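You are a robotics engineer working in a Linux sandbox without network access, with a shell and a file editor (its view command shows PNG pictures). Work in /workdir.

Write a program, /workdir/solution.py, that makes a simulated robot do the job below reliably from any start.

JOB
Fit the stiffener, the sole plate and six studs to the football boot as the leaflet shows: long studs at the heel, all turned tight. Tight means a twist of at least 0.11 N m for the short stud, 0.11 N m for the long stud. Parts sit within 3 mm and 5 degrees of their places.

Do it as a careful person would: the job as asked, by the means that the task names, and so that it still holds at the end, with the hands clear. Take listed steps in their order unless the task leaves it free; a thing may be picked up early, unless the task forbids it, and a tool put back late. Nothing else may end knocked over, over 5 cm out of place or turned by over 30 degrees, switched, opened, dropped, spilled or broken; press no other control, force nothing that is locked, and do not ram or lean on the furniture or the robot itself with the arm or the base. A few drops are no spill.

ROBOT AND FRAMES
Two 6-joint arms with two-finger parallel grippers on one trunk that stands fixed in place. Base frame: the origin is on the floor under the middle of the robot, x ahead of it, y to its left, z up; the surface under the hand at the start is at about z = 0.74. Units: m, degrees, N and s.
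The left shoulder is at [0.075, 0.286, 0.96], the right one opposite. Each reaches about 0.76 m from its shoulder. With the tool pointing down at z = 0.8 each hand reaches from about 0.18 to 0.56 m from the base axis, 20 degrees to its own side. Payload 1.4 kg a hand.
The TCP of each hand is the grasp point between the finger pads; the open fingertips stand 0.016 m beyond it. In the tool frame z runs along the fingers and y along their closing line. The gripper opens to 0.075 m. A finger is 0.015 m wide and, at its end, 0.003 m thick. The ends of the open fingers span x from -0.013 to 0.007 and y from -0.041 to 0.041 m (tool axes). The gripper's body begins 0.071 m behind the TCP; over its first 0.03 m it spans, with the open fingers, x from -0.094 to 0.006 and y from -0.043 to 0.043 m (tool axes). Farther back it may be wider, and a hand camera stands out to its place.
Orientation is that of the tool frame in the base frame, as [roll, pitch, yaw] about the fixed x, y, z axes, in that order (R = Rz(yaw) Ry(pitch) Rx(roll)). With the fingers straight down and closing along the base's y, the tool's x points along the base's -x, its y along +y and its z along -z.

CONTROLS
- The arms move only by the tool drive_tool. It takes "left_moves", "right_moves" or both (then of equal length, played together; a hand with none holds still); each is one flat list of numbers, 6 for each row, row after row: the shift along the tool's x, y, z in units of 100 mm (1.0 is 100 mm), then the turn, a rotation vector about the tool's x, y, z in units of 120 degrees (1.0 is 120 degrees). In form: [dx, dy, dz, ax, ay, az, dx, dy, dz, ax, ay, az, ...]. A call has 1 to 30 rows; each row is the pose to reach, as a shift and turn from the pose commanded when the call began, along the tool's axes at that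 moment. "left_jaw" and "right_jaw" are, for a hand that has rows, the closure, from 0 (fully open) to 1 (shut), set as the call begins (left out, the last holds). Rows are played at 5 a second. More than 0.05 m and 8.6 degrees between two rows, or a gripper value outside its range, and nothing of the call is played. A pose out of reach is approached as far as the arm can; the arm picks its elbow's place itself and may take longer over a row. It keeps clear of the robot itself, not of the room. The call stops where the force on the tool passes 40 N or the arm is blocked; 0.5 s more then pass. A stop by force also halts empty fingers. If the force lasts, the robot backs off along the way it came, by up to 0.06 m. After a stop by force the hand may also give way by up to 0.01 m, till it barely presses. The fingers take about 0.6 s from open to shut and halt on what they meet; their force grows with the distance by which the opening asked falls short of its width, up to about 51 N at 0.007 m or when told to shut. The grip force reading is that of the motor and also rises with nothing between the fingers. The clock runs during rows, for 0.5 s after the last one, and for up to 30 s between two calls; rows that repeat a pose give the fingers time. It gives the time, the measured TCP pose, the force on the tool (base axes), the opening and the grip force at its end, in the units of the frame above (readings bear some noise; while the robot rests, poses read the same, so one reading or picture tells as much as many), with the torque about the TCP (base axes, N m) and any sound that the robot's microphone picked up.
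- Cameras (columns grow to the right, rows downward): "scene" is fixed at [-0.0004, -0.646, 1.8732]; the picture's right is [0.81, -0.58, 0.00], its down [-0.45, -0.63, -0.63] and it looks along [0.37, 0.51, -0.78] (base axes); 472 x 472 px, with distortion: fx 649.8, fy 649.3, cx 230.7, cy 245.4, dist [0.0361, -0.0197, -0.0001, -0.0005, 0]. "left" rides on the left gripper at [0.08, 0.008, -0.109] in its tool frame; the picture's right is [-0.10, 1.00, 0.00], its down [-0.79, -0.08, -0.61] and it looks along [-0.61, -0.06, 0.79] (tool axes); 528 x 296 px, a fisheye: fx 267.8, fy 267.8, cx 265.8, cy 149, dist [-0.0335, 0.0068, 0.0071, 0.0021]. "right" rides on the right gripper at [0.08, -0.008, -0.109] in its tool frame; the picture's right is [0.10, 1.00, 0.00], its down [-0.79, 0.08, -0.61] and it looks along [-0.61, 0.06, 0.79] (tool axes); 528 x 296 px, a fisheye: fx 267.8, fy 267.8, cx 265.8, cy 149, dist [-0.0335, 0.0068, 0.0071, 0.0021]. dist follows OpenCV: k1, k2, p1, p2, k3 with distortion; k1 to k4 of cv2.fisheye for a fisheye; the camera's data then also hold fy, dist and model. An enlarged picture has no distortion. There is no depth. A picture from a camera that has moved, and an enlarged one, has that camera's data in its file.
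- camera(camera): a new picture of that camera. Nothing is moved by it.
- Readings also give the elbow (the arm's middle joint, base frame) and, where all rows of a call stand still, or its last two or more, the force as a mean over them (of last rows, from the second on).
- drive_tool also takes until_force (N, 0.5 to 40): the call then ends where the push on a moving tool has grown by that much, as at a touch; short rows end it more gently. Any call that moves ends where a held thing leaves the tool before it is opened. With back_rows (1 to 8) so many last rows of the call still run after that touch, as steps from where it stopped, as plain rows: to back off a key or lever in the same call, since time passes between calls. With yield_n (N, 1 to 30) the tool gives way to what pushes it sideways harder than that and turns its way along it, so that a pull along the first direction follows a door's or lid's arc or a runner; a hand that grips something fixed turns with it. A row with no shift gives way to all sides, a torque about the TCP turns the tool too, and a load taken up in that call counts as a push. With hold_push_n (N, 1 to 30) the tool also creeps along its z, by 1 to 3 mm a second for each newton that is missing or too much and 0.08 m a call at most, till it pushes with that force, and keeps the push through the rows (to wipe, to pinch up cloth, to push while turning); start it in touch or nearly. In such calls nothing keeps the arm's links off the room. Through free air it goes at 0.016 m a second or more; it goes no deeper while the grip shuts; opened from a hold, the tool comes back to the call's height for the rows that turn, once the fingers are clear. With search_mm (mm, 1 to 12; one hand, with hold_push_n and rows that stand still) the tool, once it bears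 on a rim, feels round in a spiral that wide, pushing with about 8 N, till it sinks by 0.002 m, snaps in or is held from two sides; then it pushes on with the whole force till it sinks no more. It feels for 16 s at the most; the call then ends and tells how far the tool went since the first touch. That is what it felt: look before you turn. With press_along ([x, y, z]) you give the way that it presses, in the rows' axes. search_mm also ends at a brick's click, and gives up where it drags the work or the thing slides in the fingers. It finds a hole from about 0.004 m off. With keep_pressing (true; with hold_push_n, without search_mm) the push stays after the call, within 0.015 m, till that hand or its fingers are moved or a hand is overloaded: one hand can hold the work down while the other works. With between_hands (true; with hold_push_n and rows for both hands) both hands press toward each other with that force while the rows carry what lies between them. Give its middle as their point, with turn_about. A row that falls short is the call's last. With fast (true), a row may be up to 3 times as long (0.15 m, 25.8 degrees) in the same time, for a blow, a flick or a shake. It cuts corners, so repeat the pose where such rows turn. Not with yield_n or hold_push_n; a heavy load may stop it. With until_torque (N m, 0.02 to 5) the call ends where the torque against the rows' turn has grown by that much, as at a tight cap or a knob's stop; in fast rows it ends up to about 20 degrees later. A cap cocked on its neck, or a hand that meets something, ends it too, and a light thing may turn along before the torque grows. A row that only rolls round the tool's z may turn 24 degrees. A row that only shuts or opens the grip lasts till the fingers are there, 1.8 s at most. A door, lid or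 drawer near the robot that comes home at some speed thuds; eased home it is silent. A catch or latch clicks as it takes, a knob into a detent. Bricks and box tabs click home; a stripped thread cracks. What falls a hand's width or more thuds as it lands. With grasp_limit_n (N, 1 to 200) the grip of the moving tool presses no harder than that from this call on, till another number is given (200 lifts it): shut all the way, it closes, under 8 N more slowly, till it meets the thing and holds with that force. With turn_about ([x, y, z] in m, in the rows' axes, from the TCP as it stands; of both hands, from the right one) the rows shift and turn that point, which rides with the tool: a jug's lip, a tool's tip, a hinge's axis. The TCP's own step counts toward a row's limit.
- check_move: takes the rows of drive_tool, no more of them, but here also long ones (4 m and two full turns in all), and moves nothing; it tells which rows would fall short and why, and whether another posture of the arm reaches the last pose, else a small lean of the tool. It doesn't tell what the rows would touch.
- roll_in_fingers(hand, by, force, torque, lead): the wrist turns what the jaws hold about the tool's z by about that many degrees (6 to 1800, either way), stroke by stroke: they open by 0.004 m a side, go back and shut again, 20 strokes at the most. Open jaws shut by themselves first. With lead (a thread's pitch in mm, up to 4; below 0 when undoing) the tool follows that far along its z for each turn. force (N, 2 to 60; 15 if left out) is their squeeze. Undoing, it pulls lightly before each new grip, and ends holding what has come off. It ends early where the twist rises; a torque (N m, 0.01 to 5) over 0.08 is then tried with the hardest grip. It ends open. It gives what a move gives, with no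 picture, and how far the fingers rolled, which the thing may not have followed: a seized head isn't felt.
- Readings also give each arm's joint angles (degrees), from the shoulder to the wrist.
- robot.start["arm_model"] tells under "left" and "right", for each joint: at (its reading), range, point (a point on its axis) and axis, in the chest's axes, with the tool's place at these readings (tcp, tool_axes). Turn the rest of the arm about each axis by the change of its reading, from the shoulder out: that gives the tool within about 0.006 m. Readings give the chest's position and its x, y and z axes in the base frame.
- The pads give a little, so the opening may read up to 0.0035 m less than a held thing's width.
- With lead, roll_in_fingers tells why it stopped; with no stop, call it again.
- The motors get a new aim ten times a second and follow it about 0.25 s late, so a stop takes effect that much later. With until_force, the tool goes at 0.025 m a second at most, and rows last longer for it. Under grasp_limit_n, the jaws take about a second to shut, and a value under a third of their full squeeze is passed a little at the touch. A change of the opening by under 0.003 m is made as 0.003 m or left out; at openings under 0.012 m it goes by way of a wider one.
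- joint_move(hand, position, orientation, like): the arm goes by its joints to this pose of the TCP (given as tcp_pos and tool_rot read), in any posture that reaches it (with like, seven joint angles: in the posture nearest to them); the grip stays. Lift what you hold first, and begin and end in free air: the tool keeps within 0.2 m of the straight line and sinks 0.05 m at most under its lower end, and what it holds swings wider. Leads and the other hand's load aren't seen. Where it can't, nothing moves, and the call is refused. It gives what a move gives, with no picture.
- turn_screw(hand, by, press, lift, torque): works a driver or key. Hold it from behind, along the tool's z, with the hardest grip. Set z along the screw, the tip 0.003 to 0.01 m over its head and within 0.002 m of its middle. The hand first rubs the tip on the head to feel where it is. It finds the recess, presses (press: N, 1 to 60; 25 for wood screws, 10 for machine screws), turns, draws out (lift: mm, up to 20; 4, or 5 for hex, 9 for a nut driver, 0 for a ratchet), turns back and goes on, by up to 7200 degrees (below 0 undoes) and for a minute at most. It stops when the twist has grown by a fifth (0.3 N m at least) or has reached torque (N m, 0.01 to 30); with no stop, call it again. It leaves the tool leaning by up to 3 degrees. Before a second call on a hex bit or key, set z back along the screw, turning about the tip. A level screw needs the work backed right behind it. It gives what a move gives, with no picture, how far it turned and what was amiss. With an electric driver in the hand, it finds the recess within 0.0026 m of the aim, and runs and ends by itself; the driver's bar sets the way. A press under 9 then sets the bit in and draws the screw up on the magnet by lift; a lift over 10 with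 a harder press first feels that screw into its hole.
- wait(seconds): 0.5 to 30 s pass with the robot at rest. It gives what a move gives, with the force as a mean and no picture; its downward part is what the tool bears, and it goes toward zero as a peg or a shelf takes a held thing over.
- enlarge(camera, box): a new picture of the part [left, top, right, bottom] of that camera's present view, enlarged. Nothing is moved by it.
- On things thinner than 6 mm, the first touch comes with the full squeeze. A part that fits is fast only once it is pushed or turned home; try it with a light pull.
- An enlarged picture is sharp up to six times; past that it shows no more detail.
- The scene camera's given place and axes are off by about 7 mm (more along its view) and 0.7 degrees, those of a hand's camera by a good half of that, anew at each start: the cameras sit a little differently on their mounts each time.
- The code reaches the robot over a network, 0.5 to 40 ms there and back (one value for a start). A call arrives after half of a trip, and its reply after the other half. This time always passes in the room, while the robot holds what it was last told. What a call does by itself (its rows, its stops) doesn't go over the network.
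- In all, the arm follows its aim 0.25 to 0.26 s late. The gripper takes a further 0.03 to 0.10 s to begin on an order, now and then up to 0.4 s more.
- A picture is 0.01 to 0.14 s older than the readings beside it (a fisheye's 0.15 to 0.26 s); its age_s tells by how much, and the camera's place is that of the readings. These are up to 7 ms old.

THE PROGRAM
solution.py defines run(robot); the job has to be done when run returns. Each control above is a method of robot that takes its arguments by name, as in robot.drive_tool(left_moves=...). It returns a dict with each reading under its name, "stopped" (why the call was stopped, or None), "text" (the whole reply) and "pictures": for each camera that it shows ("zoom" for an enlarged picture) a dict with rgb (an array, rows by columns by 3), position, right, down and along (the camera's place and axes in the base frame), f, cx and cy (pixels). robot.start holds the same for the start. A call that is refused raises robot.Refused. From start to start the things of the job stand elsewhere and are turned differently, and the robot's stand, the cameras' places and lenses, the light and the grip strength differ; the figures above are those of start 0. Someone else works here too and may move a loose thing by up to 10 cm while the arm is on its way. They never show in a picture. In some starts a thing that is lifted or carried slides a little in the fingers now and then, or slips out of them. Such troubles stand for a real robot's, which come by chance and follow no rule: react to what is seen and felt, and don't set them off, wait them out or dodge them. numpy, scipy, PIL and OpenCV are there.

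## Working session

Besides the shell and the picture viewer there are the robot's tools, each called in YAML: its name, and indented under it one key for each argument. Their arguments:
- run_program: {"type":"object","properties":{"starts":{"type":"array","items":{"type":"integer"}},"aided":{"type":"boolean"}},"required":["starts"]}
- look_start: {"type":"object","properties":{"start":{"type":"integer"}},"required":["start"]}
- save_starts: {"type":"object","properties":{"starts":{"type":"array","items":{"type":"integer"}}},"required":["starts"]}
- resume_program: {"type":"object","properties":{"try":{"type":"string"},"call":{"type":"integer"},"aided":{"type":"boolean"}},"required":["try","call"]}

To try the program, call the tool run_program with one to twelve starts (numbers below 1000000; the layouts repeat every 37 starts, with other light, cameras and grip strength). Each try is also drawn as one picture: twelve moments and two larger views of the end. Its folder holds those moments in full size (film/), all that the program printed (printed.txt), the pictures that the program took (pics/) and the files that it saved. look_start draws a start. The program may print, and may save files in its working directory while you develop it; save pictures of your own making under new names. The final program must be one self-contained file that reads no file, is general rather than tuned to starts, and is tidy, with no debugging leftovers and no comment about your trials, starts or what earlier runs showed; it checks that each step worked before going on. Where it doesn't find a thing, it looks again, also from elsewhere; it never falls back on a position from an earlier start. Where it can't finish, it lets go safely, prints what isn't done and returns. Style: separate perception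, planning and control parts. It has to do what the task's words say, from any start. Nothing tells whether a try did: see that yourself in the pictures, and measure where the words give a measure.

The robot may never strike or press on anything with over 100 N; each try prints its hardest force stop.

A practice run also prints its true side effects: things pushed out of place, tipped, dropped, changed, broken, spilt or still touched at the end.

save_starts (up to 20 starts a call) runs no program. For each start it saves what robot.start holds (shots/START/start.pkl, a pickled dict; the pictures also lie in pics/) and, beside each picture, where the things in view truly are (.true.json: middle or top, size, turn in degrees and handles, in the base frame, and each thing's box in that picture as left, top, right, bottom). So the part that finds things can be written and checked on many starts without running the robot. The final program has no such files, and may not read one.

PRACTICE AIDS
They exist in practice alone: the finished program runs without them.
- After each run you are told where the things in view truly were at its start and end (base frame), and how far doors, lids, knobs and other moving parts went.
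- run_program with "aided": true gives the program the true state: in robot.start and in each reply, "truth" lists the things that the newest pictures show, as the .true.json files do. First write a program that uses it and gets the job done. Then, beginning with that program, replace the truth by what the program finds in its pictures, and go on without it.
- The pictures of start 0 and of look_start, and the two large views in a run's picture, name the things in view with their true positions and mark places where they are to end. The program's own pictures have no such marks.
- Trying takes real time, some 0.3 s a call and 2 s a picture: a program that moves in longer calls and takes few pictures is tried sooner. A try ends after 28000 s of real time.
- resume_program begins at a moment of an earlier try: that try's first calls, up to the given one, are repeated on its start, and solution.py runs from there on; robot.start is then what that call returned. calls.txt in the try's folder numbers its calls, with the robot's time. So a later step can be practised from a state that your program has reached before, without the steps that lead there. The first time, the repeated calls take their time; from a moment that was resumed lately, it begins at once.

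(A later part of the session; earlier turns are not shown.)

```bash
cd /workdir && cat src/c_perception.py
```

```text
# ====================================================================== perception
# A model is a function of the eye's place (in the thing's frame) that lists the thing's edges.
# The shade of an edge is higher on its inner side, to the left of its tangents.

Edge = namedtuple("Edge", "points tangents shade weight")
Sighting = namedtuple("Sighting", "pose information support count")


def _log(rgb, channel):
    return 60 * np.log(rgb[..., channel] + 20)


def shade_green(rgb):
    return _log(rgb, 1)


def shade_white(rgb):
    return _log(rgb, 0)


def shade_dark(rgb):
    return -0.75 * (_log(rgb, 0) + _log(rgb, 1))


def shade_red(rgb):
    return _log(rgb, 0) - _log(rgb, 1)


def shade_orange(rgb):
    return 1.5 * (_log(rgb, 0) - _log(rgb, 1))


def shade_brass(rgb):
    return 2 * (_log(rgb, 1) - _log(rgb, 2))


def shade_blue(rgb):
    return 1.5 * (_log(rgb, 2) - _log(rgb, 1)) + 0.5 * (rgb[..., 2] - rgb[..., 1])


def shade_steel(rgb):
    return _log(rgb, 2)


def shade_wood(rgb):
    return _log(rgb, 0) - _log(rgb, 2)


def _above(value, threshold, width):
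    return np.clip((value - threshold) / width + 0.5, 0, 1)


def is_red(rgb):
    return _above(shade_red(rgb), 30, 12) * _above(shade_wood(rgb), 25, 12)


def is_blue(rgb):
    return _above(_log(rgb, 2) - _log(rgb, 1), 21, 8) * _above(-shade_wood(rgb), 35, 16) * _above(rgb[..., 2], 70, 30)


def is_white(rgb):
    return _above(shade_red(rgb), -11, 8) * _above(-shade_wood(rgb), -12, 6) * _above(rgb[..., 1], 135, 50)


def is_wood(rgb):
    return _above(shade_wood(rgb), 7, 8) * _above(-shade_red(rgb), -34, 10) * _above(rgb[..., 0], 100, 40)


def joined(parts, shade, weight):
    return Edge(np.vstack([p[0] for p in parts]), np.vstack([p[1] for p in parts]), shade, weight)


def only(contour, keep):
    return contour[0][keep], contour[1][keep]


def boot_model(eye, pocket=True):
    rim = along_contour(at_height(SOLE_OUTLINE, 0), 6 * MM)
    inserts = [INSERT.moved(shift(*hole)).outline(eye, 2 * MM) for hole in HOLES]
    edges = [Edge(*only(rim, ~faces_eye(*rim, eye)), shade_red, 0.3), joined(inserts, shade_brass, 0.6)]
    if pocket:
        floor = along_contour(rounded_box(45.2, 12.95, 0.1, 0) * MM + POCKET, 3 * MM)
        lip = along_contour(rounded_box(46.1, 14.15, 0.1, 2) * MM + POCKET, 3 * MM)

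        def inside(points, z, half):
            spot = points + (eye - points) * ((z - points[:, 2]) / (eye[2] - points[:, 2]))[:, None]
            return (np.abs(spot - POCKET)[:, :2] < np.array(half) * MM).all(1)

        edges.append(joined([only(floor, inside(floor[0], 0, (46.1, 14.15))),
                             only(lip, inside(lip[0], POCKET[2], (45.2, 12.95)))], shade_green, 1.0))
    return edges


def stiffener_model(eye):
    return [joined([FLANGE.outline(eye, 2 * MM, [RIB]), RIB.outline(eye, 2 * MM, [FLANGE])], shade_blue, 1.0)]


def stiffened_boot_model(eye):
    return unhidden(boot_model(eye, pocket=False), eye, [RIB.moved(shift(*POCKET))])


def plate_model(eye):
    rim = along_contour(at_height(PLATE_OUTLINE, 2.5 * MM), 5 * MM)
    rim = only(rim, ~faces_eye(*rim, eye))
    slot = along_contour(rounded_box(37.6, 6.95, 2, 2.5) * MM + [POCKET[0], 0, 0], 4 * MM)
    slot = only(slot, faces_eye(*slot, eye))
    washers = [along_contour(ring(11 * MM, PLATE_TOP, 72, hole), 3 * MM) for hole in HOLES]
    edges = [Edge(*rim, shade_white, 0.3), Edge(*slot, shade_dark, 0.1), joined(washers, shade_dark, 1.0)]
    return unhidden(edges, eye, LUGS)


def block_model(eye):
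    return [Edge(*BLOCK.outline(eye, 4 * MM), shade_wood, 1.0)]


def stud_model(heel, hexagon=True, thread=False):
    flange, prism, tip = stud_solids(heel)
    shade = shade_dark if heel else shade_orange

    def model(eye):
        foot = tip.outline(eye, 1.2 * MM)
        near = (foot[0][:, 2] < tip.corners[:, 2].min() + 0.1 * MM)
        edges = [Edge(*flange.outline(eye, 1.2 * MM, [prism, tip] + [STUD_THREAD] * thread), shade, 1.0),
                 Edge(*only(foot, near), shade_steel, 0.4)]
        if hexagon:
            edges.append(Edge(*prism.outline(eye, 1.0 * MM, [flange, tip]), shade, 1.0))
        return edges

    return model


def finger_model(gap):
    lines = [((4.5, 0.1, 15.86), (-4, 0.1, 15.86), 8), ((-7, 0.1, 14.18), (-19.5, 0.1, 0.18), 8),
             ((5.5, 6.66, -5), (5.5, 3.46, 13), 10), ((5.9, 2.1, 15.5), (5.9, 1.4, 15.5), 4)]
    parts = []
    for side in (-1, 1):
        for start, end, count in lines:
            points = np.linspace(start, end, count) * MM + [0, gap / 2, 0]
            tangent = np.subtract(end, start) / norm(np.subtract(end, start))
            parts.append((points * [1, side, 1], np.tile(tangent * [side, 1, side], (count, 1))))
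    return lambda eye: [joined(parts, shade_dark, 1.0)]


def placed(model, frame):
    """The model as a part, at that frame, of a larger thing."""
    back = inverse(frame)
    return lambda eye: [Edge(carry(frame, e.points), e.tangents @ frame[:3, :3].T, e.shade, e.weight)
                        for e in model(carry(back, eye))]


def together(*models):
    return lambda eye: [edge for model in models for edge in model(eye)]


def unhidden(edges, eye, solids):
    result = []
    for edge in edges:
        seen = np.ones(len(edge.points), bool)
        for solid in solids:
            seen &= ~solid.meets_rays(eye, edge.points, 0.5 * MM, reach=0.995)
        if seen.any():
            result.append(Edge(edge.points[seen], edge.tangents[seen], edge.shade, edge.weight))
    return result


# A thing is found by its colour within its outline, at that height over its frame, but for the marks.
Thing = namedtuple("Thing", "name model colour outline marks level height period")
_POCKET_MARK = rounded_box(45, 13, 1, 0) * MM + POCKET
BOOT = Thing("boot", boot_model, is_red, at_height(SOLE_OUTLINE, 0), [_POCKET_MARK], SOLE_Z, 0.0, 360)
STIFFENER = Thing("stiffener", stiffener_model, is_blue, rounded_box(45, 14, 4, 5) * MM, [], TABLE_Z, 5 * MM, 180)
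PLATE = Thing("sole plate", plate_model, is_white, at_height(PLATE_OUTLINE, PLATE_TOP),
              [ring(9 * MM, 0, 12, hole) for hole in HOLES] + [rounded_box(36, 6, 1, 0) * MM + POCKET],
              TABLE_Z, PLATE_TOP, 360)
STUD_BLOCK = Thing("stud block", block_model, is_wood, rounded_box(75, 50, 1, 18) * MM, [], TABLE_Z, BLOCK_TOP, 180)


class View:
    """A picture with its lens."""

    def __init__(self, picture):
        self.rgb = picture["rgb"].astype(np.float32)
        self.focal = np.array([picture["f"], picture.get("fy", picture["f"])])
        self.centre = np.array([picture["cx"], picture["cy"]]) - 0.5
        self.fisheye = picture["dist"] if picture.get("model") == "fisheye" else None
        self.size = np.array(self.rgb.shape[1::-1])

    def pixels(self, points):
        """Where points of the camera's frame lie in the picture."""
        if self.fisheye is None:
            return points[..., :2] / np.maximum(points[..., 2:], 1e-3) * self.focal + self.centre
        off = np.linalg.norm(points[..., :2], axis=-1, keepdims=True) + 1e-12
        angle = np.arctan2(off, points[..., 2:])
        bent = angle * np.polyval(np.r_[self.fisheye[::-1], 1], np.minimum(angle, 1.3) ** 2)
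        return points[..., :2] / off * bent * self.focal + self.centre

    def pixels_per_mm(self, points):
        depth = points[:, 2] if self.fisheye is None else np.linalg.norm(points, axis=1)
        return self.focal[0] * MM / np.maximum(depth, 0.05)

    def shows(self, pixels):
        return ((pixels > 2) & (pixels < self.size - 3)).all(-1)

    def project(self, frame, edge):
        """An edge's points in view, their pixels, outward normals and scale."""
        points = carry(frame, edge.points)
        pixels = self.pixels(points)
        ahead = self.pixels(carry(frame, edge.points + edge.tangents * 1e-4)) - pixels
        normals = ahead[:, ::-1] * [-1, 1] / (np.linalg.norm(ahead, axis=1, keepdims=True) + 1e-12)
        seen = self.shows(pixels) & (points[:, 2] > 0.02)
        return edge.points[seen], pixels[seen], normals[seen], self.pixels_per_mm(points[seen])


def sample(image, pixels):
    pixels = pixels.astype(np.float32)
    return cv2.remap(image, pixels[..., 0], pixels[..., 1], cv2.INTER_LINEAR, borderMode=cv2.BORDER_REPLICATE)


def nearest_steps(view, shade, pixels, normals, reach):
    """Seeks along each normal, up to reach pixels, the place where the shade falls."""
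    way = np.arange(-int(reach.max() + 5), int(reach.max() + 5) + 0.1, 0.5)
    line = pixels[:, None] + normals[:, None] * way[:, None]
    beside = normals[:, None, ::-1] * [1, -1]
    profile = shade(sum(sample(view.rgb, line + k * beside) for k in (-1, 0, 1)) / 3)
    fall = -2 * gaussian_filter1d(profile, 2, order=1, axis=1, mode="nearest")
    peak = np.zeros(fall.shape, bool)
    peak[:, 1:-1] = (fall[:, 1:-1] >= fall[:, :-2]) & (fall[:, 1:-1] > fall[:, 2:])
    merit = np.where(peak & (np.abs(way) <= reach[:, None]), fall * np.exp(-0.5 * (way / reach[:, None]) ** 2), 0)
    best, rows = np.clip(merit.argmax(1), 1, len(way) - 2), np.arange(len(pixels))
    before, at, after = fall[rows, best - 1], fall[rows, best], fall[rows, best + 1]
    offset = way[best] + 0.25 * (before - after) / np.minimum(before - 2 * at + after, -1e-6)
    return pixels + normals * offset[:, None], (merit[rows, best] > 0) & (at > 2.0)


def visible_edges(model, frame, blockers):
    back = inverse(frame)
    return unhidden(model(back[:3, 3]), back[:3, 3], [solid.moved(back) for solid in blockers])


def slide(views, frame, model, blockers, reach_mm, turn=0.0):
    """Shifts the thing in its own plane, and turns it, to where its edges meet the picture's."""
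    edges = visible_edges(model, frame, blockers)
    if not edges:
        return frame
    step = max(0.6, reach_mm / 9)
    ticks = np.arange(-round(reach_mm / step), round(reach_mm / step) + 1) * step * MM
    grid = np.array([(x, y, 0) for x in ticks for y in ticks])
    arm = max(np.linalg.norm(edge.points[:, :2], axis=1).max() for edge in edges)
    count = int(np.ceil(np.radians(turn) * arm / (1.5 * step * MM)))
    yaws = np.linspace(-turn, turn, 2 * count + 1) if count else [0.0]
    score = np.zeros((len(yaws), len(grid)))
    for view in views:
        blur = max(1.0, 0.6 * step * view.pixels_per_mm(frame[None, :3, 3])[0])
        slopes = {}
        for edge in edges:
            if edge.shade not in slopes:
                smooth = cv2.GaussianBlur(edge.shade(view.rgb), (0, 0), blur)
                slopes[edge.shade] = np.dstack(np.gradient(smooth * blur)[::-1])
            for k, yaw in enumerate(yaws):
                points, _, normals, _ = view.project(frame @ pose(rot_z(yaw)), edge)
                if len(points):
                    pixels = view.pixels(carry(frame, grid[:, None] + points @ rot_z(yaw).T))
                    fall = -(sample(slopes[edge.shade], pixels) * normals).sum(-1)
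                    score[k] += np.sqrt(edge.weight) * (np.clip(fall, -2, 8) * view.shows(pixels)).sum(1)
    k, j = np.unravel_index(score.argmax(), score.shape)
    return frame @ level(grid[j], yaws[k])


def align(views, frame, model, blockers, spread, reaches=(3, 2, 1.3, 0.8, 0.6)):
    """Fits the thing's pose in the camera's frame; spread says how far (mm, degrees) it may be from frame."""
    prior = np.diag(1 / np.r_[np.array(spread[:3]) * MM, np.radians(spread[3:])] ** 2)
    guess = inverse(frame)
    for reach in reaches:
        matches, sought = [], 0
        for edge in visible_edges(model, frame, blockers):
            for view in views:
                points, pixels, normals, scale = view.project(frame, edge)
                sought += len(points)
                if len(points):
                    found, good = nearest_steps(view, edge.shade, pixels, normals, np.clip(reach * scale, 1.5, 60))
                    weights = edge.weight * np.minimum(1, scale[good] / 3) ** 2
                    matches.append((view, points[good], found[good], normals[good] / scale[good, None], weights))
        if sum(len(match[1]) for match in matches) < 6:
            return Sighting(frame, prior, 0.0, 0)

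        def misfit(trial):
            return np.concatenate([((view.pixels(carry(trial, points)) - found) * normals).sum(1)
                                   for view, points, found, normals, _ in matches])

        weights = np.concatenate([match[4] for match in matches]) / max(0.25, 0.4 * reach) ** 2
        for _ in range(3):
            errors = misfit(frame)
            slope = np.array([misfit(frame @ from_twist(d)) - errors for d in np.eye(6) * 1e-6]).T / 1e-6
            robust = weights / (1 + (errors / max(0.2, 0.4 * reach)) ** 2) ** 2
            information = slope.T @ (slope * robust[:, None])
            pull = slope.T @ (robust * errors) + prior @ to_twist(guess @ frame)
            frame = frame @ from_twist(-np.linalg.solve(information + prior, pull))
    close = int((np.abs(misfit(frame)) < 0.4).sum())
    return Sighting(frame, information + prior, close / sought, close)


def hexagon_turn(views, frame, heel, blockers):
    """The turn about its axis at which a stud's hexagon fits the pictures best."""
    flange, prism, tip = stud_solids(heel)
    shade = shade_dark if heel else shade_orange
    angles = np.arange(0, 60, 2.5)
    score = np.zeros(len(angles))
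    for view in views:
        blur = max(1.0, 0.2 * view.pixels_per_mm(frame[None, :3, 3])[0])
        slopes = np.dstack(np.gradient(cv2.GaussianBlur(shade(view.rgb), (0, 0), blur) * blur)[::-1])
        for k, angle in enumerate(angles):
            turned = frame @ pose(rot_z(angle))
            model = lambda eye: [Edge(*prism.outline(eye, 0.4 * MM, [flange, tip]), shade, 1.0)]
            for edge in visible_edges(model, turned, blockers):
                _, pixels, normals, _ = view.project(turned, edge)
                if len(pixels):
                    score[k] += np.clip(-(sample(slopes, pixels[None])[0] * normals).sum(1), 0, 10).sum()
    return angles[score.argmax()]




def stencil(thing, yaw, cell):
    """Weights that are positive on the thing and negative round it and on its marks."""
    half = int((np.linalg.norm(thing.outline[:, :2], axis=1).max() + 16 * MM) / cell)

    def filled(polygons):
        image = np.zeros((2 * half + 1, 2 * half + 1), np.uint8)
        for polygon in polygons:
            corners = ((polygon @ rot_z(yaw).T)[:, 1::-1] / cell + half) * 16
            cv2.fillPoly(image, [corners.round().astype(np.int32)], 1, shift=4)
        return image

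    body, marks = filled([thing.outline]), filled(thing.marks)
    round_it = cv2.dilate(body, np.ones((3, 3), np.uint8), iterations=int(14 * MM / cell)) - body
    share = 0.4 * bool(thing.marks)
    inside = body & ~marks
    return (inside / inside.sum() - (1 - share) * round_it / round_it.sum()
            - share * marks / max(1, marks.sum())).astype(np.float32)


def likely_poses(view, camera, blockers, thing, centre, half, count=3, cell=3 * MM):
    """The best matches of the thing's colour and outline in a square of the plane in which it lies."""
    ticks = np.arange(-half, half, cell)
    grid = np.stack(np.meshgrid(centre[0] + ticks, centre[1] + ticks, [thing.level + thing.height], indexing="ij"), -1)
    points = carry(inverse(camera), grid[:, :, 0])
    pixels = view.pixels(points)
    seen = view.shows(pixels) & (points[..., 2] > 0.03)
    for solid in blockers:
        seen[seen] &= ~solid.meets_rays(np.zeros(3), points[seen], 2 * MM)
    mask = np.where(seen, thing.colour(sample(view.rgb, pixels)), 0.25).astype(np.float32)
    yaws = np.arange(0, thing.period, 5.0)
    scores = np.array([cv2.filter2D(mask - 0.25, -1, stencil(thing, yaw, cell), borderType=cv2.BORDER_CONSTANT)
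                       for yaw in yaws])
    found = []
    for _ in range(count):
        k, i, j = np.unravel_index(scores.argmax(), scores.shape)
        if scores[k, i, j] < 0.3:
            break
        found.append((float(scores[k, i, j]), level([*grid[i, j, 0, :2], thing.level], yaws[k])))
        near = int(40 * MM / cell)
        scores[np.abs(wrap(yaws - yaws[k], thing.period)) <= 90, max(0, i - near):i + near, max(0, j - near):j + near] = 0
    return found


def relative(part, base, eye, depth_error):
    """The part's sighting in the frame of the base's, both seen from the eye, with the doubts of both."""
    back = inverse(part.pose) @ base.pose
    turn, lever = back[:3, :3], np.cross(np.eye(3), back[:3, 3])
    transfer = np.block([[turn, lever @ turn], [np.zeros((3, 3)), turn]])
    ray = np.r_[carry(inverse(part.pose), eye) * depth_error, 0, 0, 0]
    spread = (np.linalg.inv(part.information) + transfer @ np.linalg.inv(base.information) @ transfer.T
              + np.outer(ray, ray) + np.diag(np.r_[[0.1 * MM] * 3, np.radians([0.1] * 3)] ** 2))
    return part._replace(pose=inverse(back), information=np.linalg.inv(spread))


def fused(sightings):
    """One pose from sightings of the same thing in the same frame."""
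    first = sightings[0].pose
    pull = sum(s.information @ to_twist(inverse(first) @ s.pose) for s in sightings)
    return first @ from_twist(np.linalg.solve(sum(s.information for s in sightings) + np.eye(6), pull))
```

```bash
cd /workdir && cat src/d_planning.py
```

```text
# ====================================================================== planning
# Joints: base, shoulder, elbow, wrist pitch, wrist yaw, wrist roll.

UPPER_ARM, FOREARM, WRIST = 0.264, np.array([0.245, 0, 0.06]), 0.074
HAND = np.array([0.044, 0, 0.1663])
FLANGE_TO_TOOL = np.array([[0, 0, 1.0], [0, 1, 0], [-1, 0, 0]])
BASE = {"left": np.array([0.06, 0.3, 0.96]), "right": np.array([0.06, -0.3, 0.96])}
JOINT_AXES = (2, 1, 1, 1, 2, 2)
WRIST_RANGE = np.array([81, 81, 111])
STIFFNESS = np.radians([80, 80, 80, 10, 10, 10])  # N m for each degree
CRUISE_Z = SOLE_Z + 0.07
RIB_GRIP_Z, LUG_GRIP_Z, STUD_GRIP_Z = 4.2 * MM, 4.8 * MM, 2.4 * MM


class Trouble(Exception):
    """A step cannot go on as it is."""


def attitude(heading, pitch):
    """The tool's axes with upright pads, the fingers leaning from straight down by pitch toward heading."""
    return rot_z(heading) @ rot_y(-pitch) @ np.diag([-1.0, 1, -1])


def corner_pose(place, heading, pitch):
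    """The tool's pose that puts the fingertips' lowest corners to both sides of that place."""
    return pose(attitude(heading, pitch), place) @ shift(*-FINGER_CORNER)


def bearing(side, place):
    return np.degrees(np.arctan2(place[1] - BASE[side][1], place[0] - BASE[side][0]))


def links(side, q):
    """The frames of the six joints."""
    steps = [pose(rot_z(q[0]), BASE[side]), pose(rot_y(q[1]), (0.02, 0, 0)), pose(rot_y(q[2] - 90), (0, 0, UPPER_ARM)),
             pose(rot_y(q[3]), FOREARM), pose(rot_z(q[4]), (WRIST, 0, 0)), pose(rot_x(q[5]) @ FLANGE_TO_TOOL)]
    frames = [steps[0]]
    for step in steps[1:]:
        frames.append(frames[-1] @ step)
    return frames


def forward(side, q):
    return links(side, q)[-1] @ shift(*HAND)


def solve_joints(side, tool):
    """The joints for a pose of the tool, or None if it is too far."""
    wrist = carry(tool, -HAND) - BASE[side]
    base = np.degrees(np.arctan2(wrist[1], wrist[0]))
    fingers = rot_z(-base) @ tool[:3, 2]
    dip, yaw = np.arctan2(-fingers[2], fingers[0]), np.degrees(np.arcsin(fingers[1]))
    out, up = np.hypot(*wrist[:2]) - 0.02 - WRIST * np.cos(dip), wrist[2] + WRIST * np.sin(dip)
    fore = norm(FOREARM)
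    cosine = (out ** 2 + up ** 2 - UPPER_ARM ** 2 - fore ** 2) / (2 * UPPER_ARM * fore)
    if abs(cosine) > 1:
        return None
    bend = np.arccos(cosine)
    shoulder = np.degrees(np.arctan2(out, up) - np.arctan2(fore * np.sin(bend), UPPER_ARM + fore * cosine))
    elbow = np.degrees(bend + np.arctan2(FOREARM[2], FOREARM[0]))
    rest = (rot_z(base) @ rot_y(np.degrees(dip)) @ rot_z(yaw)).T @ tool[:3, :3] @ FLANGE_TO_TOOL.T
    return np.array([base, shoulder, elbow, np.degrees(dip) - shoulder - elbow + 90, yaw,
                     np.degrees(np.arctan2(rest[2, 1], rest[1, 1]))])


def ease(q):
    """How many degrees a posture has to spare before a limit or a nearly straight elbow."""
    if q is None:
        return -np.inf
    return min((q[2] - 42) / 2, 150 - q[2], q[1] + 60, *(WRIST_RANGE - np.abs(q[3:])))


def ease_at(side, tool):
    return ease(solve_joints(side, tool))


def levers(side, q, point):
    """How far a point of the tool goes for one degree of each joint, as columns."""
    frames = links(side, q)
    place = carry(frames[-1], HAND + point)
    return np.radians([np.cross(frame[:3, k], place - frame[:3, 3]) for frame, k in zip(frames, JOINT_AXES)]).T


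def weight_torques(side, q):
    """What the arm's own weight does at each joint, in N m."""
    frames = links(side, q)
    at = [frame[:3, 3] for frame in frames]
    masses = [(1.3, (at[1] + at[2]) / 2, 1), (1.0, (at[2] + at[3]) / 2, 2), (0.45, 0.3 * at[3] + 0.7 * at[4], 3),
              (0.4, carry(frames[5], [0, 0, 0.03]), 4), (0.6, carry(frames[5], [0.025, 0, 0.08]), 5)]
    axes = [frame[:3, k] for frame, k in zip(frames, JOINT_AXES)]
    moments = [sum(mass * (centre - at[j]) for mass, centre, link in masses if link >= j) for j in range(6)]
    return np.array([9.81 * (moment[0] * axis[1] - moment[1] * axis[0]) for moment, axis in zip(moments, axes)])


class Calibration:
    """Tells the true pose of a hand and its camera from the motors' readings.

    The unknowns are the joints' zeros, their sag under weight, their play, the camera's seat on the
    hand and the place of the boot, which stands still and serves as the target.
    """

    EXPECTED = np.r_[np.zeros(6), 0.08, 0.04, 0.08, 0.3, 0.5, 0.5, 0.13, 0.01, 0.01, 0.06, 0.18, 0.16, np.zeros(10)]
    SPREAD = np.r_[np.full(6, 2.0), 0.02, 0.02, 0.05, 0.2, 0.3, 0.1, 0.06, 0.01, 0.01, 0.06, 0.1, 0.1,
                   4, 4, 4, 0.4, 0.4, 0.4, 30, 30, 2.5, 5]

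    def __init__(self, side, mount):
        self.side, self.given_mount = side, mount
        self.values = self.EXPECTED.copy()
        self.first_boot, self.fingers, self.records = None, None, []

    def error(self, load, slack, values=None):
        values = self.values if values is None else values
        return values[:6] + values[6:12] * load - values[12:18] * slack

    @property
    def play(self):
        return np.maximum(self.values[12:18], 0.02)

    def readings_for(self, true):
        return true - self.error(weight_torques(self.side, true - self.values[:6]), 0.0)

    def mount(self, values=None):
        values = self.values if values is None else values
        return self.given_mount @ from_twist(np.r_[values[18:21] * MM, np.radians(values[21:24])])

    def boot(self, values=None):
        values = self.values if values is None else values
        return self.first_boot @ level(values[24:27] * MM, values[27])

    @staticmethod
    def _whitener(sighting, millimetres, degrees):
        spread = np.linalg.inv(sighting.information + np.eye(6))
        return np.linalg.cholesky(np.linalg.inv(
            spread + np.diag(np.r_[[millimetres * MM] * 3, [np.radians(degrees)] * 3] ** 2))).T

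    def add_fingers(self, sighting):
        self.fingers = (inverse(sighting.pose), self._whitener(sighting, 0.15, 1.0))
        self.solve()

    def add_boot(self, q, load, slack, sighting):
        if self.first_boot is None:
            seen = forward(self.side, q + self.error(load, slack)) @ self.mount() @ sighting.pose
            self.first_boot = level([*seen[:2, 3], SOLE_Z], yaw_of(seen))
        self.records.append((q, load, slack, inverse(sighting.pose), self._whitener(sighting, 0.4, 0.1)))
        self.solve()

    def _misfit(self, values):
        seat = inverse(self.mount(values))
        parts = [(values - self.EXPECTED) / self.SPREAD]
        if self.fingers:
            parts.append(self.fingers[1] @ to_twist(self.fingers[0] @ seat))
        for q, load, slack, unseen, whitener in self.records:
            tool = forward(self.side, q + self.error(load, slack, values))
            parts.append(whitener @ to_twist(unseen @ seat @ inverse(tool) @ self.boot(values)))
        return np.concatenate(parts)

    def solve(self):
        self.values = least_squares(self._misfit, self.values, loss="soft_l1", f_scale=2.0, x_scale=self.SPREAD,
                                    max_nfev=12).x


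def corner_of(tool):
    return carry(tool, FINGER_CORNER)


def heading_of(tool):
    return np.degrees(np.arctan2(-tool[0, 1], tool[1, 1]))


def pitch_of(tool):
    fingers = rot_z(-heading_of(tool)) @ tool[:3, 2]
    return np.degrees(np.arctan2(fingers[0], -fingers[2]))


def polar(side, tool):
    """Bearing, distance and height of the fingertips, and the hand's swing from the bearing and its pitch."""
    place = corner_of(tool)
    angle = bearing(side, place)
    return np.array([angle, norm((place - BASE[side])[:2]), place[2], wrap(heading_of(tool) - angle), pitch_of(tool)])


def within_reach(side, angle, distance, z, swing, pitch, spare=0.0):
    """The pose with these polar figures, drawn in toward the arm's base as far as it takes."""
    tools = [corner_pose([*(BASE[side] + rot_z(angle) @ [d, 0, 0])[:2], z], angle + swing, pitch)
             for d in np.arange(distance, min(distance, 0.25) - 0.005, -0.01)]
    return next((tool for tool in tools if ease_at(side, tool) >= spare),
                max(tools, key=lambda tool: ease_at(side, tool)))


def route(side, start, goal):
    """Poses that lead from start to goal: up, across above everything on the table, and down."""
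    def climb(tool):
        angle, distance, z, swing, pitch = polar(side, tool)
        spare = min(0.0, ease_at(side, tool))
        heights = np.linspace(z, CRUISE_Z, 2 + int((CRUISE_Z - z) / 0.03))[1:] if z < CRUISE_Z else []
        return [tool] + [within_reach(side, angle, distance, height, swing, pitch, spare) for height in heights]

    up, down = climb(start), climb(goal)
    first, last = polar(side, up[-1]), polar(side, down[-1])
    count = int(np.abs((last - first) / [8, 0.06, 0.06, 15, 15]).max()) + 1
    across = [within_reach(side, *figures) for figures in np.linspace(first, last, count + 1)[1:-1]]
    return up[1:] + across + down[::-1]


def backed_off(side, tool, height):
    """The pose from which the shoulder alone lowers the fingertips by that much to this pose."""
    q = solve_joints(side, tool)
    if q is None:
        return shift(z=height) @ tool
    return forward(side, q + np.eye(6)[1] * height / levers(side, q, FINGER_CORNER)[2, 1])


def balls_at(tool, gap):
    balls = hand_balls(gap)
    return carry(tool, balls[:, :3]), balls[:, 3]


def room_beside_boot(tool, gap, boot):
    """How far the hand keeps from the boot, its stand and the leaflet behind them."""
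    centres, radii = balls_at(tool, gap)
    local = carry(inverse(boot), centres)
    return min((np.linalg.norm(np.maximum(np.abs(local - middle) - half, 0), axis=1) - radii).min()
               for middle, half in BOOT_BOXES)


def room_between(tool, other, gap=0.075):
    (centres, radii), (others, other_radii) = balls_at(tool, gap), balls_at(other, gap)
    return (np.linalg.norm(centres[:, None] - others, axis=2) - radii[:, None] - other_radii).min()


def looking_pose(mount, target, heading, elevation, distance, slant):
    """The pose from which the camera sees the target that many degrees (slant) off the fingers' direction."""
    axes = attitude(heading, 90 - elevation - slant)
    eye = target - distance * rot_z(heading) @ rot_y(elevation)[:, 0]
    return pose(axes, eye - axes @ mount[:3, 3])


def overlook(side, mount, target, distance):
    """A pose that shows the target from well above, clear of the fingers."""
    tools = [looking_pose(mount, target, bearing(side, target), elevation, distance, 18)
             for elevation in range(64, 25, -4)]
    return max(tools, key=lambda tool: min(10, ease_at(side, tool)))


def watching_pose(side, mount, target, heading, elevation, others):
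    """The nearest pose from which to watch the target along about that heading, clear of the other hand's poses."""
    for distance in np.arange(0.22, 0.46, 0.02):
        for turn, rise, slant in product((0, 10, -10), (0, -5), (20, 27, 36)):
            tool = looking_pose(mount, target, heading + turn, elevation + rise, distance, slant)
            if (ease_at(side, tool) > 5 and balls_at(tool, 0.075)[0][:, 2].min() > SOLE_Z + 0.04
                    and min(room_between(tool, other) for other in others) > 0.04):
                return tool
    raise Trouble("the %s camera finds no place to watch from" % side)


def rib_grasp(side, part, boot):
    """A pose and an opening to take the stiffener by its rib and lay it in the pocket, or None.

    The jaws may be askew: the light part turns to lie flat between them as they shut.
    """
    for skew in range(0, 31, 5):
        gap, options = 0.034 + 0.0005 * skew, []
        for sign, flip, ahead, pitch in product({-1, 1} if skew else {0}, (0, 180), (-0.016, 0, 0.016), (38, 42, 46)):
            grip = corner_pose([ahead, 0, RIB_GRIP_Z], 0, pitch)
            tool = part @ pose(rot_z(flip)) @ level([ahead, 0, 0], sign * skew) @ shift(-ahead) @ grip
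            spare = min(ease_at(side, tool), ease_at(side, boot @ shift(*(POCKET + 0.02 * UP)) @ grip),
                        (room_beside_boot(tool, gap, boot) - 0.012) / MM)
            if spare >= 2:
                options.append((min(spare, 12) - abs(ahead) * 150 - 0.2 * pitch, tool))
        if options:
            return max(options, key=lambda option: option[0])[1], gap
    return None


def raking_poses(side, part):
    """Two poses between which the shut fingertips draw one end of the stiffener toward the arm."""
    end = min((carry(part, [x, 0, 5 * MM]) for x in (-0.026, 0.026)), key=lambda p: norm(p - BASE[side]))
    outward = rot_z(bearing(side, end))[:, 0]
    for pitch, roll in ((44, 0), (48, 0), (52, 30), (56, 30)):
        axes = attitude(bearing(side, end), pitch) @ rot_z(roll)
        tools = [pose(axes, end + way * outward) @ shift(*-FINGER_CORNER) for way in (0.022, -0.04)]
        if ease_at(side, tools[0]) > (2 if pitch < 56 else -3):
            return tools
    raise Trouble("the stiffener lies out of reach")


def lug_grasp(side, part, boot):
    """A pose and an opening to take the plate by the ends of the lug that will lie nearer to the arm."""
    toward = np.sign(carry(inverse(boot), BASE[side])[1])
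    grips = [corner_pose([POCKET[0], toward * 21.5 * MM, LUG_GRIP_Z], -toward * 90, pitch) for pitch in (30, 35, 40)]
    grip = max(grips, key=lambda g: min(10, ease_at(side, part @ g), ease_at(side, boot @ shift(z=0.03) @ g)))
    return part @ grip, 0.058
```

```bash
cd /workdir && cat src/e_control.py
```

```text
# ====================================================================== control

class Arm:
    """One arm with its camera. Poses are true ones, as far as the calibration knows.

    The joints are springs with dry friction, so the arm keeps its own aim for each joint and sends that as rows.
    """

    LOOSE = np.array([1, 0, 0, 0, 1, 1])  # joints whose play no weight takes up

    def __init__(self, robot, side):
        self.robot, self.side = robot, side
        self.slack, self.q = np.zeros(6), None
        picture = robot.start["pictures"][side]
        self.lens = View(picture)
        left, _, right = np.linalg.svd(np.array([picture["right"], picture["down"], picture["along"]]).T)
        camera = pose(left @ right, picture["position"])
        self.calibration = Calibration(side, inverse(self._read_pose(robot.start)) @ camera)
        self._take(robot.start)
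        self.aim = self.q.copy()
        self.lag = {1: np.array([0.3, 1.0, 0.7, 0.9, 0.65, 0.6]), -1: -np.array([0.3, 1.4, 1.2, 0.9, 0.65, 0.6])}
        self.kick = {1: np.array([0.6, 2.0, 1.0, 1.5, 1.1, 1.0]), -1: np.array([0.6, 2.4, 1.9, 1.5, 1.1, 1.0])}

    # ---- readings

    def _read_pose(self, reply):
        rotation = Rotation.from_euler("xyz", reply[self.side + "_tool_rot"], degrees=True).as_matrix()
        return pose(rotation, reply[self.side + "_tcp_pos"])

    def _take(self, reply):
        """Reads the joints, refined by the tool's place, which is told more finely than they are."""
        angles = np.array(reply[self.side + "_joint angles"])[[0, 1, 3, 4, 5, 6]] - [0, 0, 0, 0, 90, 0]
        q = angles * ([-1, 1, 1, 1, 1, -1] if self.side == "left" else [1, 1, 1, 1, -1, 1])
        slope = levers(self.side, q, np.zeros(3))
        miss = np.array(reply[self.side + "_tcp_pos"]) - forward(self.side, q)[:3, 3]
        q = q + slope.T @ np.linalg.solve(slope @ slope.T + 1e-6 * np.eye(3), miss)
        if self.q is not None:
            self.slack = np.clip(self.slack + (q - self.q) / self.calibration.play, -1, 1)
        self.q, self.gap, self.reply = q, reply[self.side + "_finger_gap"], reply

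    @property
    def rest(self):
        """How far the aim lies from a joint that no spring pulls."""
        return (self.lag[1] + self.lag[-1]) / 2

    @property
    def friction(self):
        return (self.lag[1] - self.lag[-1]) / 2

    @property
    def load(self):
        return weight_torques(self.side, self.q) - STIFFNESS * (self.aim - self.q - self.rest)

    @property
    def joints(self):
        return self.q + self.calibration.error(self.load, self.slack)

    @property
    def tool(self):
        return forward(self.side, self.joints)

    @property
    def camera(self):
        return self.tool @ self.calibration.mount()

    @property
    def boot(self):
        return self.calibration.boot()

    def joints_for(self, tool):
        q = solve_joints(self.side, tool)
        if ease(q) < -5:
            raise Trouble("a pose is out of reach of the %s arm" % self.side)
        return q

    # ---- moves

    def play(self, aims, gap=None, **options):
        """Sends aims for the joints as rows, 30 to a call."""
        for first in range(0, len(aims), 30):
            back = inverse(forward(self.side, self.aim))
            twists = np.array([to_twist(back @ forward(self.side, q)) for q in aims[first:first + 30]])
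            options[self.side + "_moves"] = np.c_[twists[:, :3] * 10, np.degrees(twists[:, 3:]) / 120].ravel().tolist()
            if gap is not None:
                options[self.side + "_jaw"] = float(np.clip(1 - gap / 0.075, 0, 1))
            self._take(self.robot.drive_tool(**options))
            self.aim = np.array(aims[first:first + 30][-1], float)
            if self.reply["stopped"] or "out of reach" in self.reply["text"]:
                raise Trouble("the %s arm was stopped (%s)" % (self.side, self.reply["stopped"] or "out of reach"))

    def rows(self, aims, pace=1.0):
        """Rows from the present aim through these aims, as long as the pace allows."""
        result, last = [], self.aim
        for aim in aims:
            count = 1
            while True:
                between = np.linspace(last, aim, count + 1)
                frames = [forward(self.side, q) for q in between]
                steps = np.array([to_twist(inverse(a) @ b) for a, b in zip(frames, frames[1:])])
                excess = max(np.linalg.norm(steps[:, :3], axis=1).max() / (0.045 * pace),
                             np.degrees(np.linalg.norm(steps[:, 3:], axis=1).max()) / (8 * pace))
                if excess <= 1:
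                    break
                count = max(count + 1, int(count * excess))
            result += list(between[1:])
            last = aim
        return result

    def led(self, way):
        """Aims that lead the joints along a way by as much as play and friction hold them back."""
        aims, last, side = [], self.joints, self.slack
        for q in way:
            share = np.clip((q - last) / 0.3, -1, 1)
            side = np.where(np.abs(share) > 0.3, np.sign(share), side)
            drive = np.where(self.LOOSE & (np.abs(share) < 0.5), 0.5 * side, share)
            aims.append(self.calibration.readings_for(q) + self.calibration.play * side + self.rest
                        + drive * self.friction)
            last = q
        return aims

    def move(self, *tools, pace=1.0, gap=None, hold=3, **options):
        """Goes through the poses, straight in the joints from one to the next."""
        self.move_joints([self.joints_for(tool) for tool in tools], pace, gap, hold, **options)

    def move_joints(self, way, pace=1.0, gap=None, hold=3, **options):
        travel = way[-1] - (way[-2] if len(way) > 1 else self.joints)
        aims = self.rows(self.led(way), pace)
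        self.play(aims + aims[-1:] * hold, gap, **options)
        for j in np.nonzero(np.abs(travel) > 2.5)[0]:
            lag = self.lag[int(np.sign(travel[j]))]
            lag[j] += 0.25 * np.clip(self.aim[j] - self.q[j] - lag[j], -0.5, 0.5)

    def travel(self, goal, pace=1.0, gap=None):
        self.move(*route(self.side, self.tool, goal), pace=pace, gap=gap)

    def at_ease(self, slack=None):
        """Offsets of the aim that leave each joint well within its friction, and its play taken up."""
        return self.rest + 0.5 * self.LOOSE * self.friction * (self.slack if slack is None else slack)

    def relax(self):
        self.play(self.rows([self.q + self.at_ease()]) + [self.q + self.at_ease()] * 2)

    def nudge(self, change):
        """Moves joints by less than their friction would let them, with one short kick each."""
        before, change = self.joints, np.clip(change, -1.0, 1.0)
        sign = np.sign(change)
        slack = np.where(sign, sign, self.slack)
        start = self.q + self.calibration.play * (slack - self.slack)
        kick = np.where(sign > 0, self.kick[1], self.kick[-1])
        peak = np.where(sign, start + sign * kick + change / 0.6, start + self.at_ease())
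        after = start + change + self.at_ease(slack)
        rows = self.rows([peak, after], 1.05)
        if len(rows) > 2 and np.count_nonzero(change) > 1:
            first = np.where(np.arange(6) == np.argmax(np.abs(peak - self.aim) * [1, 2, 1, 0.5, 0.5, 0.1]), change, 0)
            self.nudge(first)
            return self.nudge(change - first)
        self.play(rows + [after] * 2)
        went = (self.joints - before) * sign
        for j in np.nonzero(change)[0]:
            kick, short = self.kick[int(sign[j])], abs(change[j]) - went[j]
            stuck = went[j] < min(0.04, 0.4 * abs(change[j]))
            kick[j] = np.clip(kick[j] + (0.1 + 0.5 * short if stuck else np.clip(0.6 * short, -0.3, 0.3)), 0.2, 3.4)

    def correction(self, goal, point, within, height, degrees):
        """The change of the joints that is still due before the tool is at the goal.

        Small misses are left to the base, the wrist's pitch and, for the height, the shoulder.
        """
        tool, q = self.tool, self.joints
        slope = levers(self.side, q, point)
        if np.degrees(norm(to_twist(inverse(tool) @ goal)[3:])) > degrees:
            change = self.joints_for(goal) - q
            return np.where(np.abs(change) > [0.03, 0.06, 0.08, 0.1, 0.15, 0.15], change, 0)
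        change = np.zeros(6)
        change[[0, 1, 3]] = np.linalg.solve(slope[:, [0, 1, 3]], carry(goal, point) - carry(tool, point))
        effect = np.linalg.norm(slope * change, axis=0) / MM
        return np.where(effect > [within, height, 0, within, 0, 0], change, 0)

    def settle(self, goal, point=FINGER_CORNER, within=0.5, height=0.8, degrees=1.5, tries=12):
        """Brings a point of the tool to its place in the goal pose, within so many mm across and in height."""
        for _ in range(tries):
            change = self.correction(goal, point, within, height, degrees)
            if not change.any():
                return True
            if np.abs(change).max() > 2.0:
                self.move_joints([self.joints + change], pace=0.3)
            else:
                self.nudge(change)
        return False

    def pushing(self, q, newtons):
        """What the aims must lie beyond the joints for the fingertips to push down with that force."""
        return -newtons * np.degrees(levers(self.side, q, FINGER_CORNER)[2]) / STIFFNESS

    def lower(self, depth):
        """Lets the fingertips down by the shoulder alone."""
        start = self.q + self.at_ease()
        turn = -depth / levers(self.side, self.q, FINGER_CORNER)[2, 1]
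        shoulder = np.eye(6)[1]
        aims = [start + shoulder * (self.friction[1] + 0.15 + part) for part in np.linspace(0, turn, 4)]
        self.play(self.rows(aims) + aims[-1:] * 3)

    def press(self, newtons):
        """Pushes straight down on what the fingers hold against."""
        aim = self.q + self.at_ease() + self.pushing(self.q, newtons) + np.eye(6)[1] * self.friction[1]
        self.play(self.rows([aim], 0.3) + [aim] * 3)

    def grip(self, gap, newtons=None, rows=3):
        options = {} if newtons is None else {"grasp_limit_n": newtons}
        self.play([self.aim] * rows, gap, **options)

    # ---- pictures

    def picture(self):
        return View(self.robot.camera(camera=self.side)["pictures"][self.side])

    def close_up(self, points, margin=8 * MM):
        """An enlarged picture of these places."""
        points = carry(inverse(self.camera), points)
        pixels = self.lens.pixels(points)
        border = margin / MM * self.lens.pixels_per_mm(points).max()
        low, high = pixels.min(0) - border, pixels.max(0) + border
        half = np.clip((high - low) / 2, 44, self.lens.size / 2)
        middle = np.clip((low + high) / 2, half, self.lens.size - half)
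        box = [int(v) for v in np.r_[middle - half, middle + half]]
        return View(self.robot.enlarge(camera=self.side, box=box)["pictures"]["zoom"])

    def close_ups(self, thing, frame, margin=8 * MM):
        """Enlarged pictures of a thing: a long one in two halves."""
        points = thing.outline
        halves = [points[points[:, 0] < 0.02], points[points[:, 0] > -0.02]] if thing.marks else [points]
        return [self.close_up(carry(frame, half), margin) for half in halves]

    def blockers(self, solids=()):
        """The gripper and these bodies of the base frame, in the camera's frame."""
        seat, back = inverse(self.calibration.mount()), inverse(self.camera)
        return [solid.moved(seat) for solid in gripper_solids(self.gap)] + [solid.moved(back) for solid in solids]

    def locate(self, views, model, guess, spread, reach_mm=0, turn=0, solids=()):
        """Fits a thing near the guessed pose; the sighting's pose is in the base frame."""
        camera, blockers = self.camera, self.blockers(solids)
        frame = inverse(camera) @ guess
        if reach_mm:
            frame = slide(views, frame, model, blockers, reach_mm, turn)
        wide = (7, 5, 4) if reach_mm >= 15 else ()
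        sighting = align(views, frame, model, blockers, spread, wide + (3, 2, 1.3, 0.8, 0.6))
        return sighting._replace(pose=camera @ sighting.pose)
```

```bash
cd /workdir && cat src/f_job.py
```

```text
# ====================================================================== the job

class Job:
    def __init__(self, robot):
        self.robot = robot
        self.left, self.right = Arm(robot, "left"), Arm(robot, "right")

    def other(self, arm):
        return self.left if arm is self.right else self.right

    def seen_by(self, arm, frame):
        """A pose known to the other arm, in this arm's terms; the boot is their common ground."""
        return arm.boot @ inverse(self.other(arm).boot) @ frame

    def other_hand(self, arm):
        other = self.other(arm)
        return [solid.moved(self.seen_by(arm, other.tool)) for solid in gripper_solids(other.gap)]

    def park(self, arm):
        outward = np.sign(BASE[arm.side][1])
        arm.travel(within_reach(arm.side, 15 * outward, 0.28, 1.0, 0, 10))

    # ---- finding things

    def spot(self, arm, thing, centre, half):
        """Looks for a thing round a place from where the camera is now."""
        unsure = 1.0 if len(arm.calibration.records) > 3 else 4.0
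        for _, guess in likely_poses(arm.picture(), arm.camera, arm.blockers(), thing, centre, half):
            views = arm.close_ups(thing, guess, 25 * MM)
            sighting = arm.locate(views, thing.model, guess, (10, 10, 4 * unsure, 0.7 * unsure, 0.7 * unsure, 5), 18, 6)
            for _ in range(2):
                if sighting.support < 0.7:
                    sighting = arm.locate(views, thing.model, sighting.pose, (10, 10, 2 * unsure, unsure, unsure, 5), 8, 2)
            note(arm, views, "spot " + thing.name, thing.model, sighting)
            if sighting.support > 0.45 and sighting.count > 25:
                return sighting.pose
        return None

    def find(self, arm, thing, near):
        """Looks for a thing from one place after another, first round the place near."""
        places = [BASE[arm.side] + rot_z(angle) @ [distance, 0, 0]
                  for angle in (0, -30, 30) for distance in (0.42, 0.58, 0.28)]
        for place in [near] + sorted(places, key=lambda place: norm(place[:2] - near[:2])):
            target = np.array([*place[:2], thing.level])
            height = 0.36 if thing is BOOT else 0.42
            arm.travel(overlook(arm.side, arm.calibration.mount(), target, height), gap=0.075)
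            frame = self.spot(arm, thing, target, 0.36)
            if frame is not None:
                return frame
        raise Trouble("the %s is not to be seen" % thing.name)

    # ---- getting to know the arms

    def seat_camera(self, arm):
        """Finds from the fingertips where the camera sits on the hand."""
        views = [arm.close_up([carry(arm.tool, [0, side * arm.gap / 2, 8 * MM])], 15 * MM) for side in (-1, 1)]
        model, seat = finger_model(arm.gap), inverse(arm.calibration.mount())
        facing = pose(position=carry(seat, FINGER_CORNER))
        frame = slide(views, facing, placed(model, inverse(facing) @ seat), [], 11) @ inverse(facing) @ seat
        sighting = align(views, frame, model, [], (6, 6, 6, 0.5, 0.5, 0.5), (4, 3, 2, 1.3, 0.8, 0.5))
        log("fingers", sighting.support)
        if sighting.support > 0.7:
            arm.calibration.add_fingers(sighting)
        return sighting.support > 0.7

    def calibrate(self, arm):
        """Looks at the boot from many postures to learn how the arm's readings err."""
        outward = np.sign(BASE[arm.side][1])
        for angle in (15, 0, 30):
            arm.travel(within_reach(arm.side, angle * outward, 0.28, 1.0, 0, angle / 3), gap=0.075)
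            if self.seat_camera(arm):
                break
        else:
            raise Trouble("the %s camera doesn't see its fingers" % arm.side)
        boot = self.find(arm, BOOT, np.array([0.5, 0.0]))
        for inward, aside, height, swing, pitch in (
                (0.09, 0.03, 0.09, 0, 28), (0.05, 0.05, 0.06, 45, 33), (0.05, 0.05, 0.06, -45, 33),
                (0, 0, 0.04, -30, 46), (0, 0, 0.04, 30, 46), (0, 0.08, 0.04, 0, 40), (0.01, -0.06, 0.04, 0, 48),
                (0.07, 0.04, 0.07, 20, 25), (0.02, 0.05, 0.03, -20, 38), (0.03, 0.0, 0.04, 10, 42)):
            place = np.array([boot[0, 3] - inward, boot[1, 3] + aside * outward, SOLE_Z + height])
            angle, distance = polar(arm.side, corner_pose(place, 0, 0))[:2]
            arm.move(within_reach(arm.side, angle, distance, place[2], swing, pitch, 4))
            new = len(arm.calibration.records) < 3
            views = arm.close_ups(BOOT, boot, (15 if new else 5) * MM)
            sighting = arm.locate(views, boot_model, boot, (10, 10, 10, 4, 4, 4), 25 if new else 8, 4 if new else 1)
            for _ in range(2):
                if sighting.support < 0.75:
                    sighting = arm.locate(views, boot_model, sighting.pose, (10, 10, 10, 4, 4, 4), 15, 2)
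            note(arm, views, "calibrate", boot_model, sighting)
            if sighting.support > 0.55:
                arm.calibration.add_boot(arm.q, arm.load, arm.slack,
                                         sighting._replace(pose=inverse(arm.camera) @ sighting.pose))
                boot = arm.boot
        log("calibration", arm.calibration.values, "misfit", np.sqrt(np.mean(arm.calibration._misfit(arm.calibration.values)[34:] ** 2)), arm.lag)
        if len(arm.calibration.records) < 5:
            raise Trouble("the %s camera doesn't see the boot well" % arm.side)
        self.park(arm)

    # ---- the stiffener and the plate

    def refit(self, arm, thing, frame, reach_mm=6, turn=2, spread=(4, 4, 1.5, 0.4, 0.4, 3)):
        views = arm.close_ups(thing, frame, (6 + reach_mm) * MM)
        sighting = arm.locate(views, thing.model, frame, spread, reach_mm, turn)
        note(arm, views, thing.name, thing.model, sighting)
        if sighting.support < 0.45:
            raise Trouble("the %s is not where it was" % thing.name)
        return sighting.pose

    def rake(self, arm, part):
        """Draws a far stiffener nearer by one end."""
        first, last = raking_poses(arm.side, part)
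        arm.travel(backed_off(arm.side, first, 0.035), gap=0.0)
        first, last = raking_poses(arm.side, self.refit(arm, STIFFENER, part, 12, 5))
        arm.move(backed_off(arm.side, first, 0.018), pace=0.3)
        arm.settle(first, within=1.5, degrees=3)
        arm.move(*[shift(*(last - first)[:3, 3] * share) @ first for share in (0.25, 0.5, 0.75, 1)], pace=0.2)
        arm.move(shift(z=0.03) @ last)

    def take(self, arm, thing, part, plan, width):
        """Grips a part that lies on the table and lifts it; gives its pose in the hand."""
        tool, gap = plan
        grip = inverse(part) @ tool
        arm.travel(backed_off(arm.side, tool, 0.035), gap=gap)
        part = self.refit(arm, thing, part, 14, 4, (5, 5, 4, 0.4, 0.4, 3))
        arm.move(shift(z=0.009) @ part @ grip, pace=0.3)
        for _ in range(3):
            arm.settle(part @ grip, within=0.7)
            part = self.refit(arm, thing, part, 3, 1)
            if not arm.correction(part @ grip, FINGER_CORNER, 1.2, 1.2, 3).any():
                break
        arm.grip(0.0, 200, rows=6)
        log("gap", arm.gap)
        if not width - 4 * MM < arm.gap < width + 1.5 * MM:
            arm.grip(gap)
            raise Trouble("the fingers missed the %s" % thing.name)
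        tool = arm.tool
        part = level(corner_of(tool), wrap(heading_of(tool) - yaw_of(part), 90)) @ shift(*-corner_of(tool)) @ part
        arm.move(*[within_reach(arm.side, *(polar(arm.side, tool) + [0, 0, height, 0, 0]), -2) for height in (0.015, 0.04)], pace=0.3)
        return inverse(arm.tool) @ self.refit(arm, thing, arm.tool @ inverse(tool) @ part, 8, 3, (5, 5, 3, 3, 3, 3))

    def watch_boot(self, watcher, target, heading, elevation, tools):
        """Stations the other arm's camera and lets it find the boot, before the hand at work hides it."""
        watcher.travel(watching_pose(watcher.side, watcher.calibration.mount(), carry(watcher.boot, target),
                                     heading, elevation, [self.seen_by(watcher, tool) for tool in tools]), gap=0.075)
        watcher.relax()

    def sight_boot(self, arm, model=boot_model, solids=()):
        views = arm.close_ups(BOOT, arm.boot, 4 * MM)
        sighting = arm.locate(views, model, arm.boot, (2, 2, 2, 0.5, 0.5, 0.5), 4, 0, solids)
        note(arm, views, "boot", model, sighting)
        return sighting

    def sight_part(self, arm, thing, boot, guess, reach_mm, solids=()):
        """Where a part is on the boot, as this camera sees it."""
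        views = arm.close_ups(thing, boot.pose @ guess, (6 + reach_mm) * MM)
        sighting = arm.locate(views, thing.model, boot.pose @ guess, (4, 4, 3, 1.5, 1.5, 2), reach_mm, 1, solids)
        note(arm, views, thing.name, thing.model, sighting)
        if sighting.support < 0.35:
            raise Trouble("the %s is not to be seen over the boot" % thing.name)
        return relative(sighting, boot, arm.camera[:3, 3], 0.002)

    def lay(self, arm, thing, held, seat, hover, heading, degrees):
        """Brings the held part to its seat on the boot, as the other arm's camera guides it, and lets it go."""
        watcher, point = self.other(arm), held[:3, 3]
        goal = arm.boot @ seat @ inverse(held)
        self.watch_boot(watcher, seat[:3, 3], heading, 38, [goal, shift(z=0.07) @ goal])
        boot = self.sight_boot(watcher, boot_model if thing is STIFFENER else stiffened_boot_model)
        arm.travel(backed_off(arm.side, goal, 0.035), pace=0.6)
        held = inverse(arm.tool) @ self.refit(arm, thing, arm.tool @ held, 6, 2, (4, 4, 3, 3, 3, 3))
        goal = arm.boot @ seat @ inverse(held)
        arm.move(backed_off(arm.side, goal, hover + 0.008), pace=0.3)
        for attempt in range(8):
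            arm.settle(backed_off(arm.side, goal, hover), point, 0.3, 1.0, degrees, tries=5)
            sightings = [self.sight_part(watcher, thing, boot, inverse(goal @ held @ inverse(seat)) @ arm.tool @ held, 3,
                                         self.other_hand(watcher))]
            if thing is STIFFENER:
                own = self.sight_boot(arm, solids=[solid.moved(arm.tool @ held) for solid in (FLANGE, RIB)])
                sightings.append(self.sight_part(arm, thing, own, inverse(own.pose) @ arm.tool @ held, 0))
            where = fused(sightings)
            log("lay", [offset(seat, s.pose) for s in sightings], offset(seat, where))
            goal = arm.tool @ held @ inverse(where) @ seat @ inverse(held)
            if not arm.correction(backed_off(arm.side, goal, hover), point, 0.45, 1.5, 1.3 * degrees).any():
                break
        arm.lower(hover + 0.002)
        where = self.sight_part(watcher, thing, boot, seat, 3, self.other_hand(watcher)).pose
        log("lowered", offset(seat, where))
        arm.press(3)
        where = self.sight_part(watcher, thing, boot, where, 0, self.other_hand(watcher)).pose
        log("pressed", offset(seat, where))
        arm.relax()
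        arm.grip(arm.gap + 0.02)
        arm.move(backed_off(arm.side, arm.tool, 0.035), pace=0.4)
        where = self.sight_part(watcher, thing, boot, where, 2, self.other_hand(watcher)).pose
        log("let go", offset(seat, where))
        return where

    def fit_stiffener(self):
        arm = self.left
        near = BASE[arm.side] + [0.54, 0, 0]
        for _ in range(4):
            part = self.find(arm, STIFFENER, near)
            near = part[:3, 3]
            plan = rib_grasp(arm.side, part, arm.boot)
            if plan:
                break
            self.rake(arm, part)
        held = self.take(arm, STIFFENER, part, plan, 11.4 * MM)
        if abs(wrap(heading_of(inverse(held)))) > 90:
            held = held @ pose(rot_z(180))
        self.lay(arm, STIFFENER, held, shift(*POCKET), 6 * MM, 25, 0.7)

    def fit_plate(self):
        arm = self.left
        part = self.find(arm, PLATE, BASE[arm.side] + [0.38, 0, 0])
        held = self.take(arm, PLATE, part, lug_grasp(arm.side, part, arm.boot), 40 * MM)
        self.lay(arm, PLATE, held, np.eye(4), 13 * MM, 55, 0.35)
```

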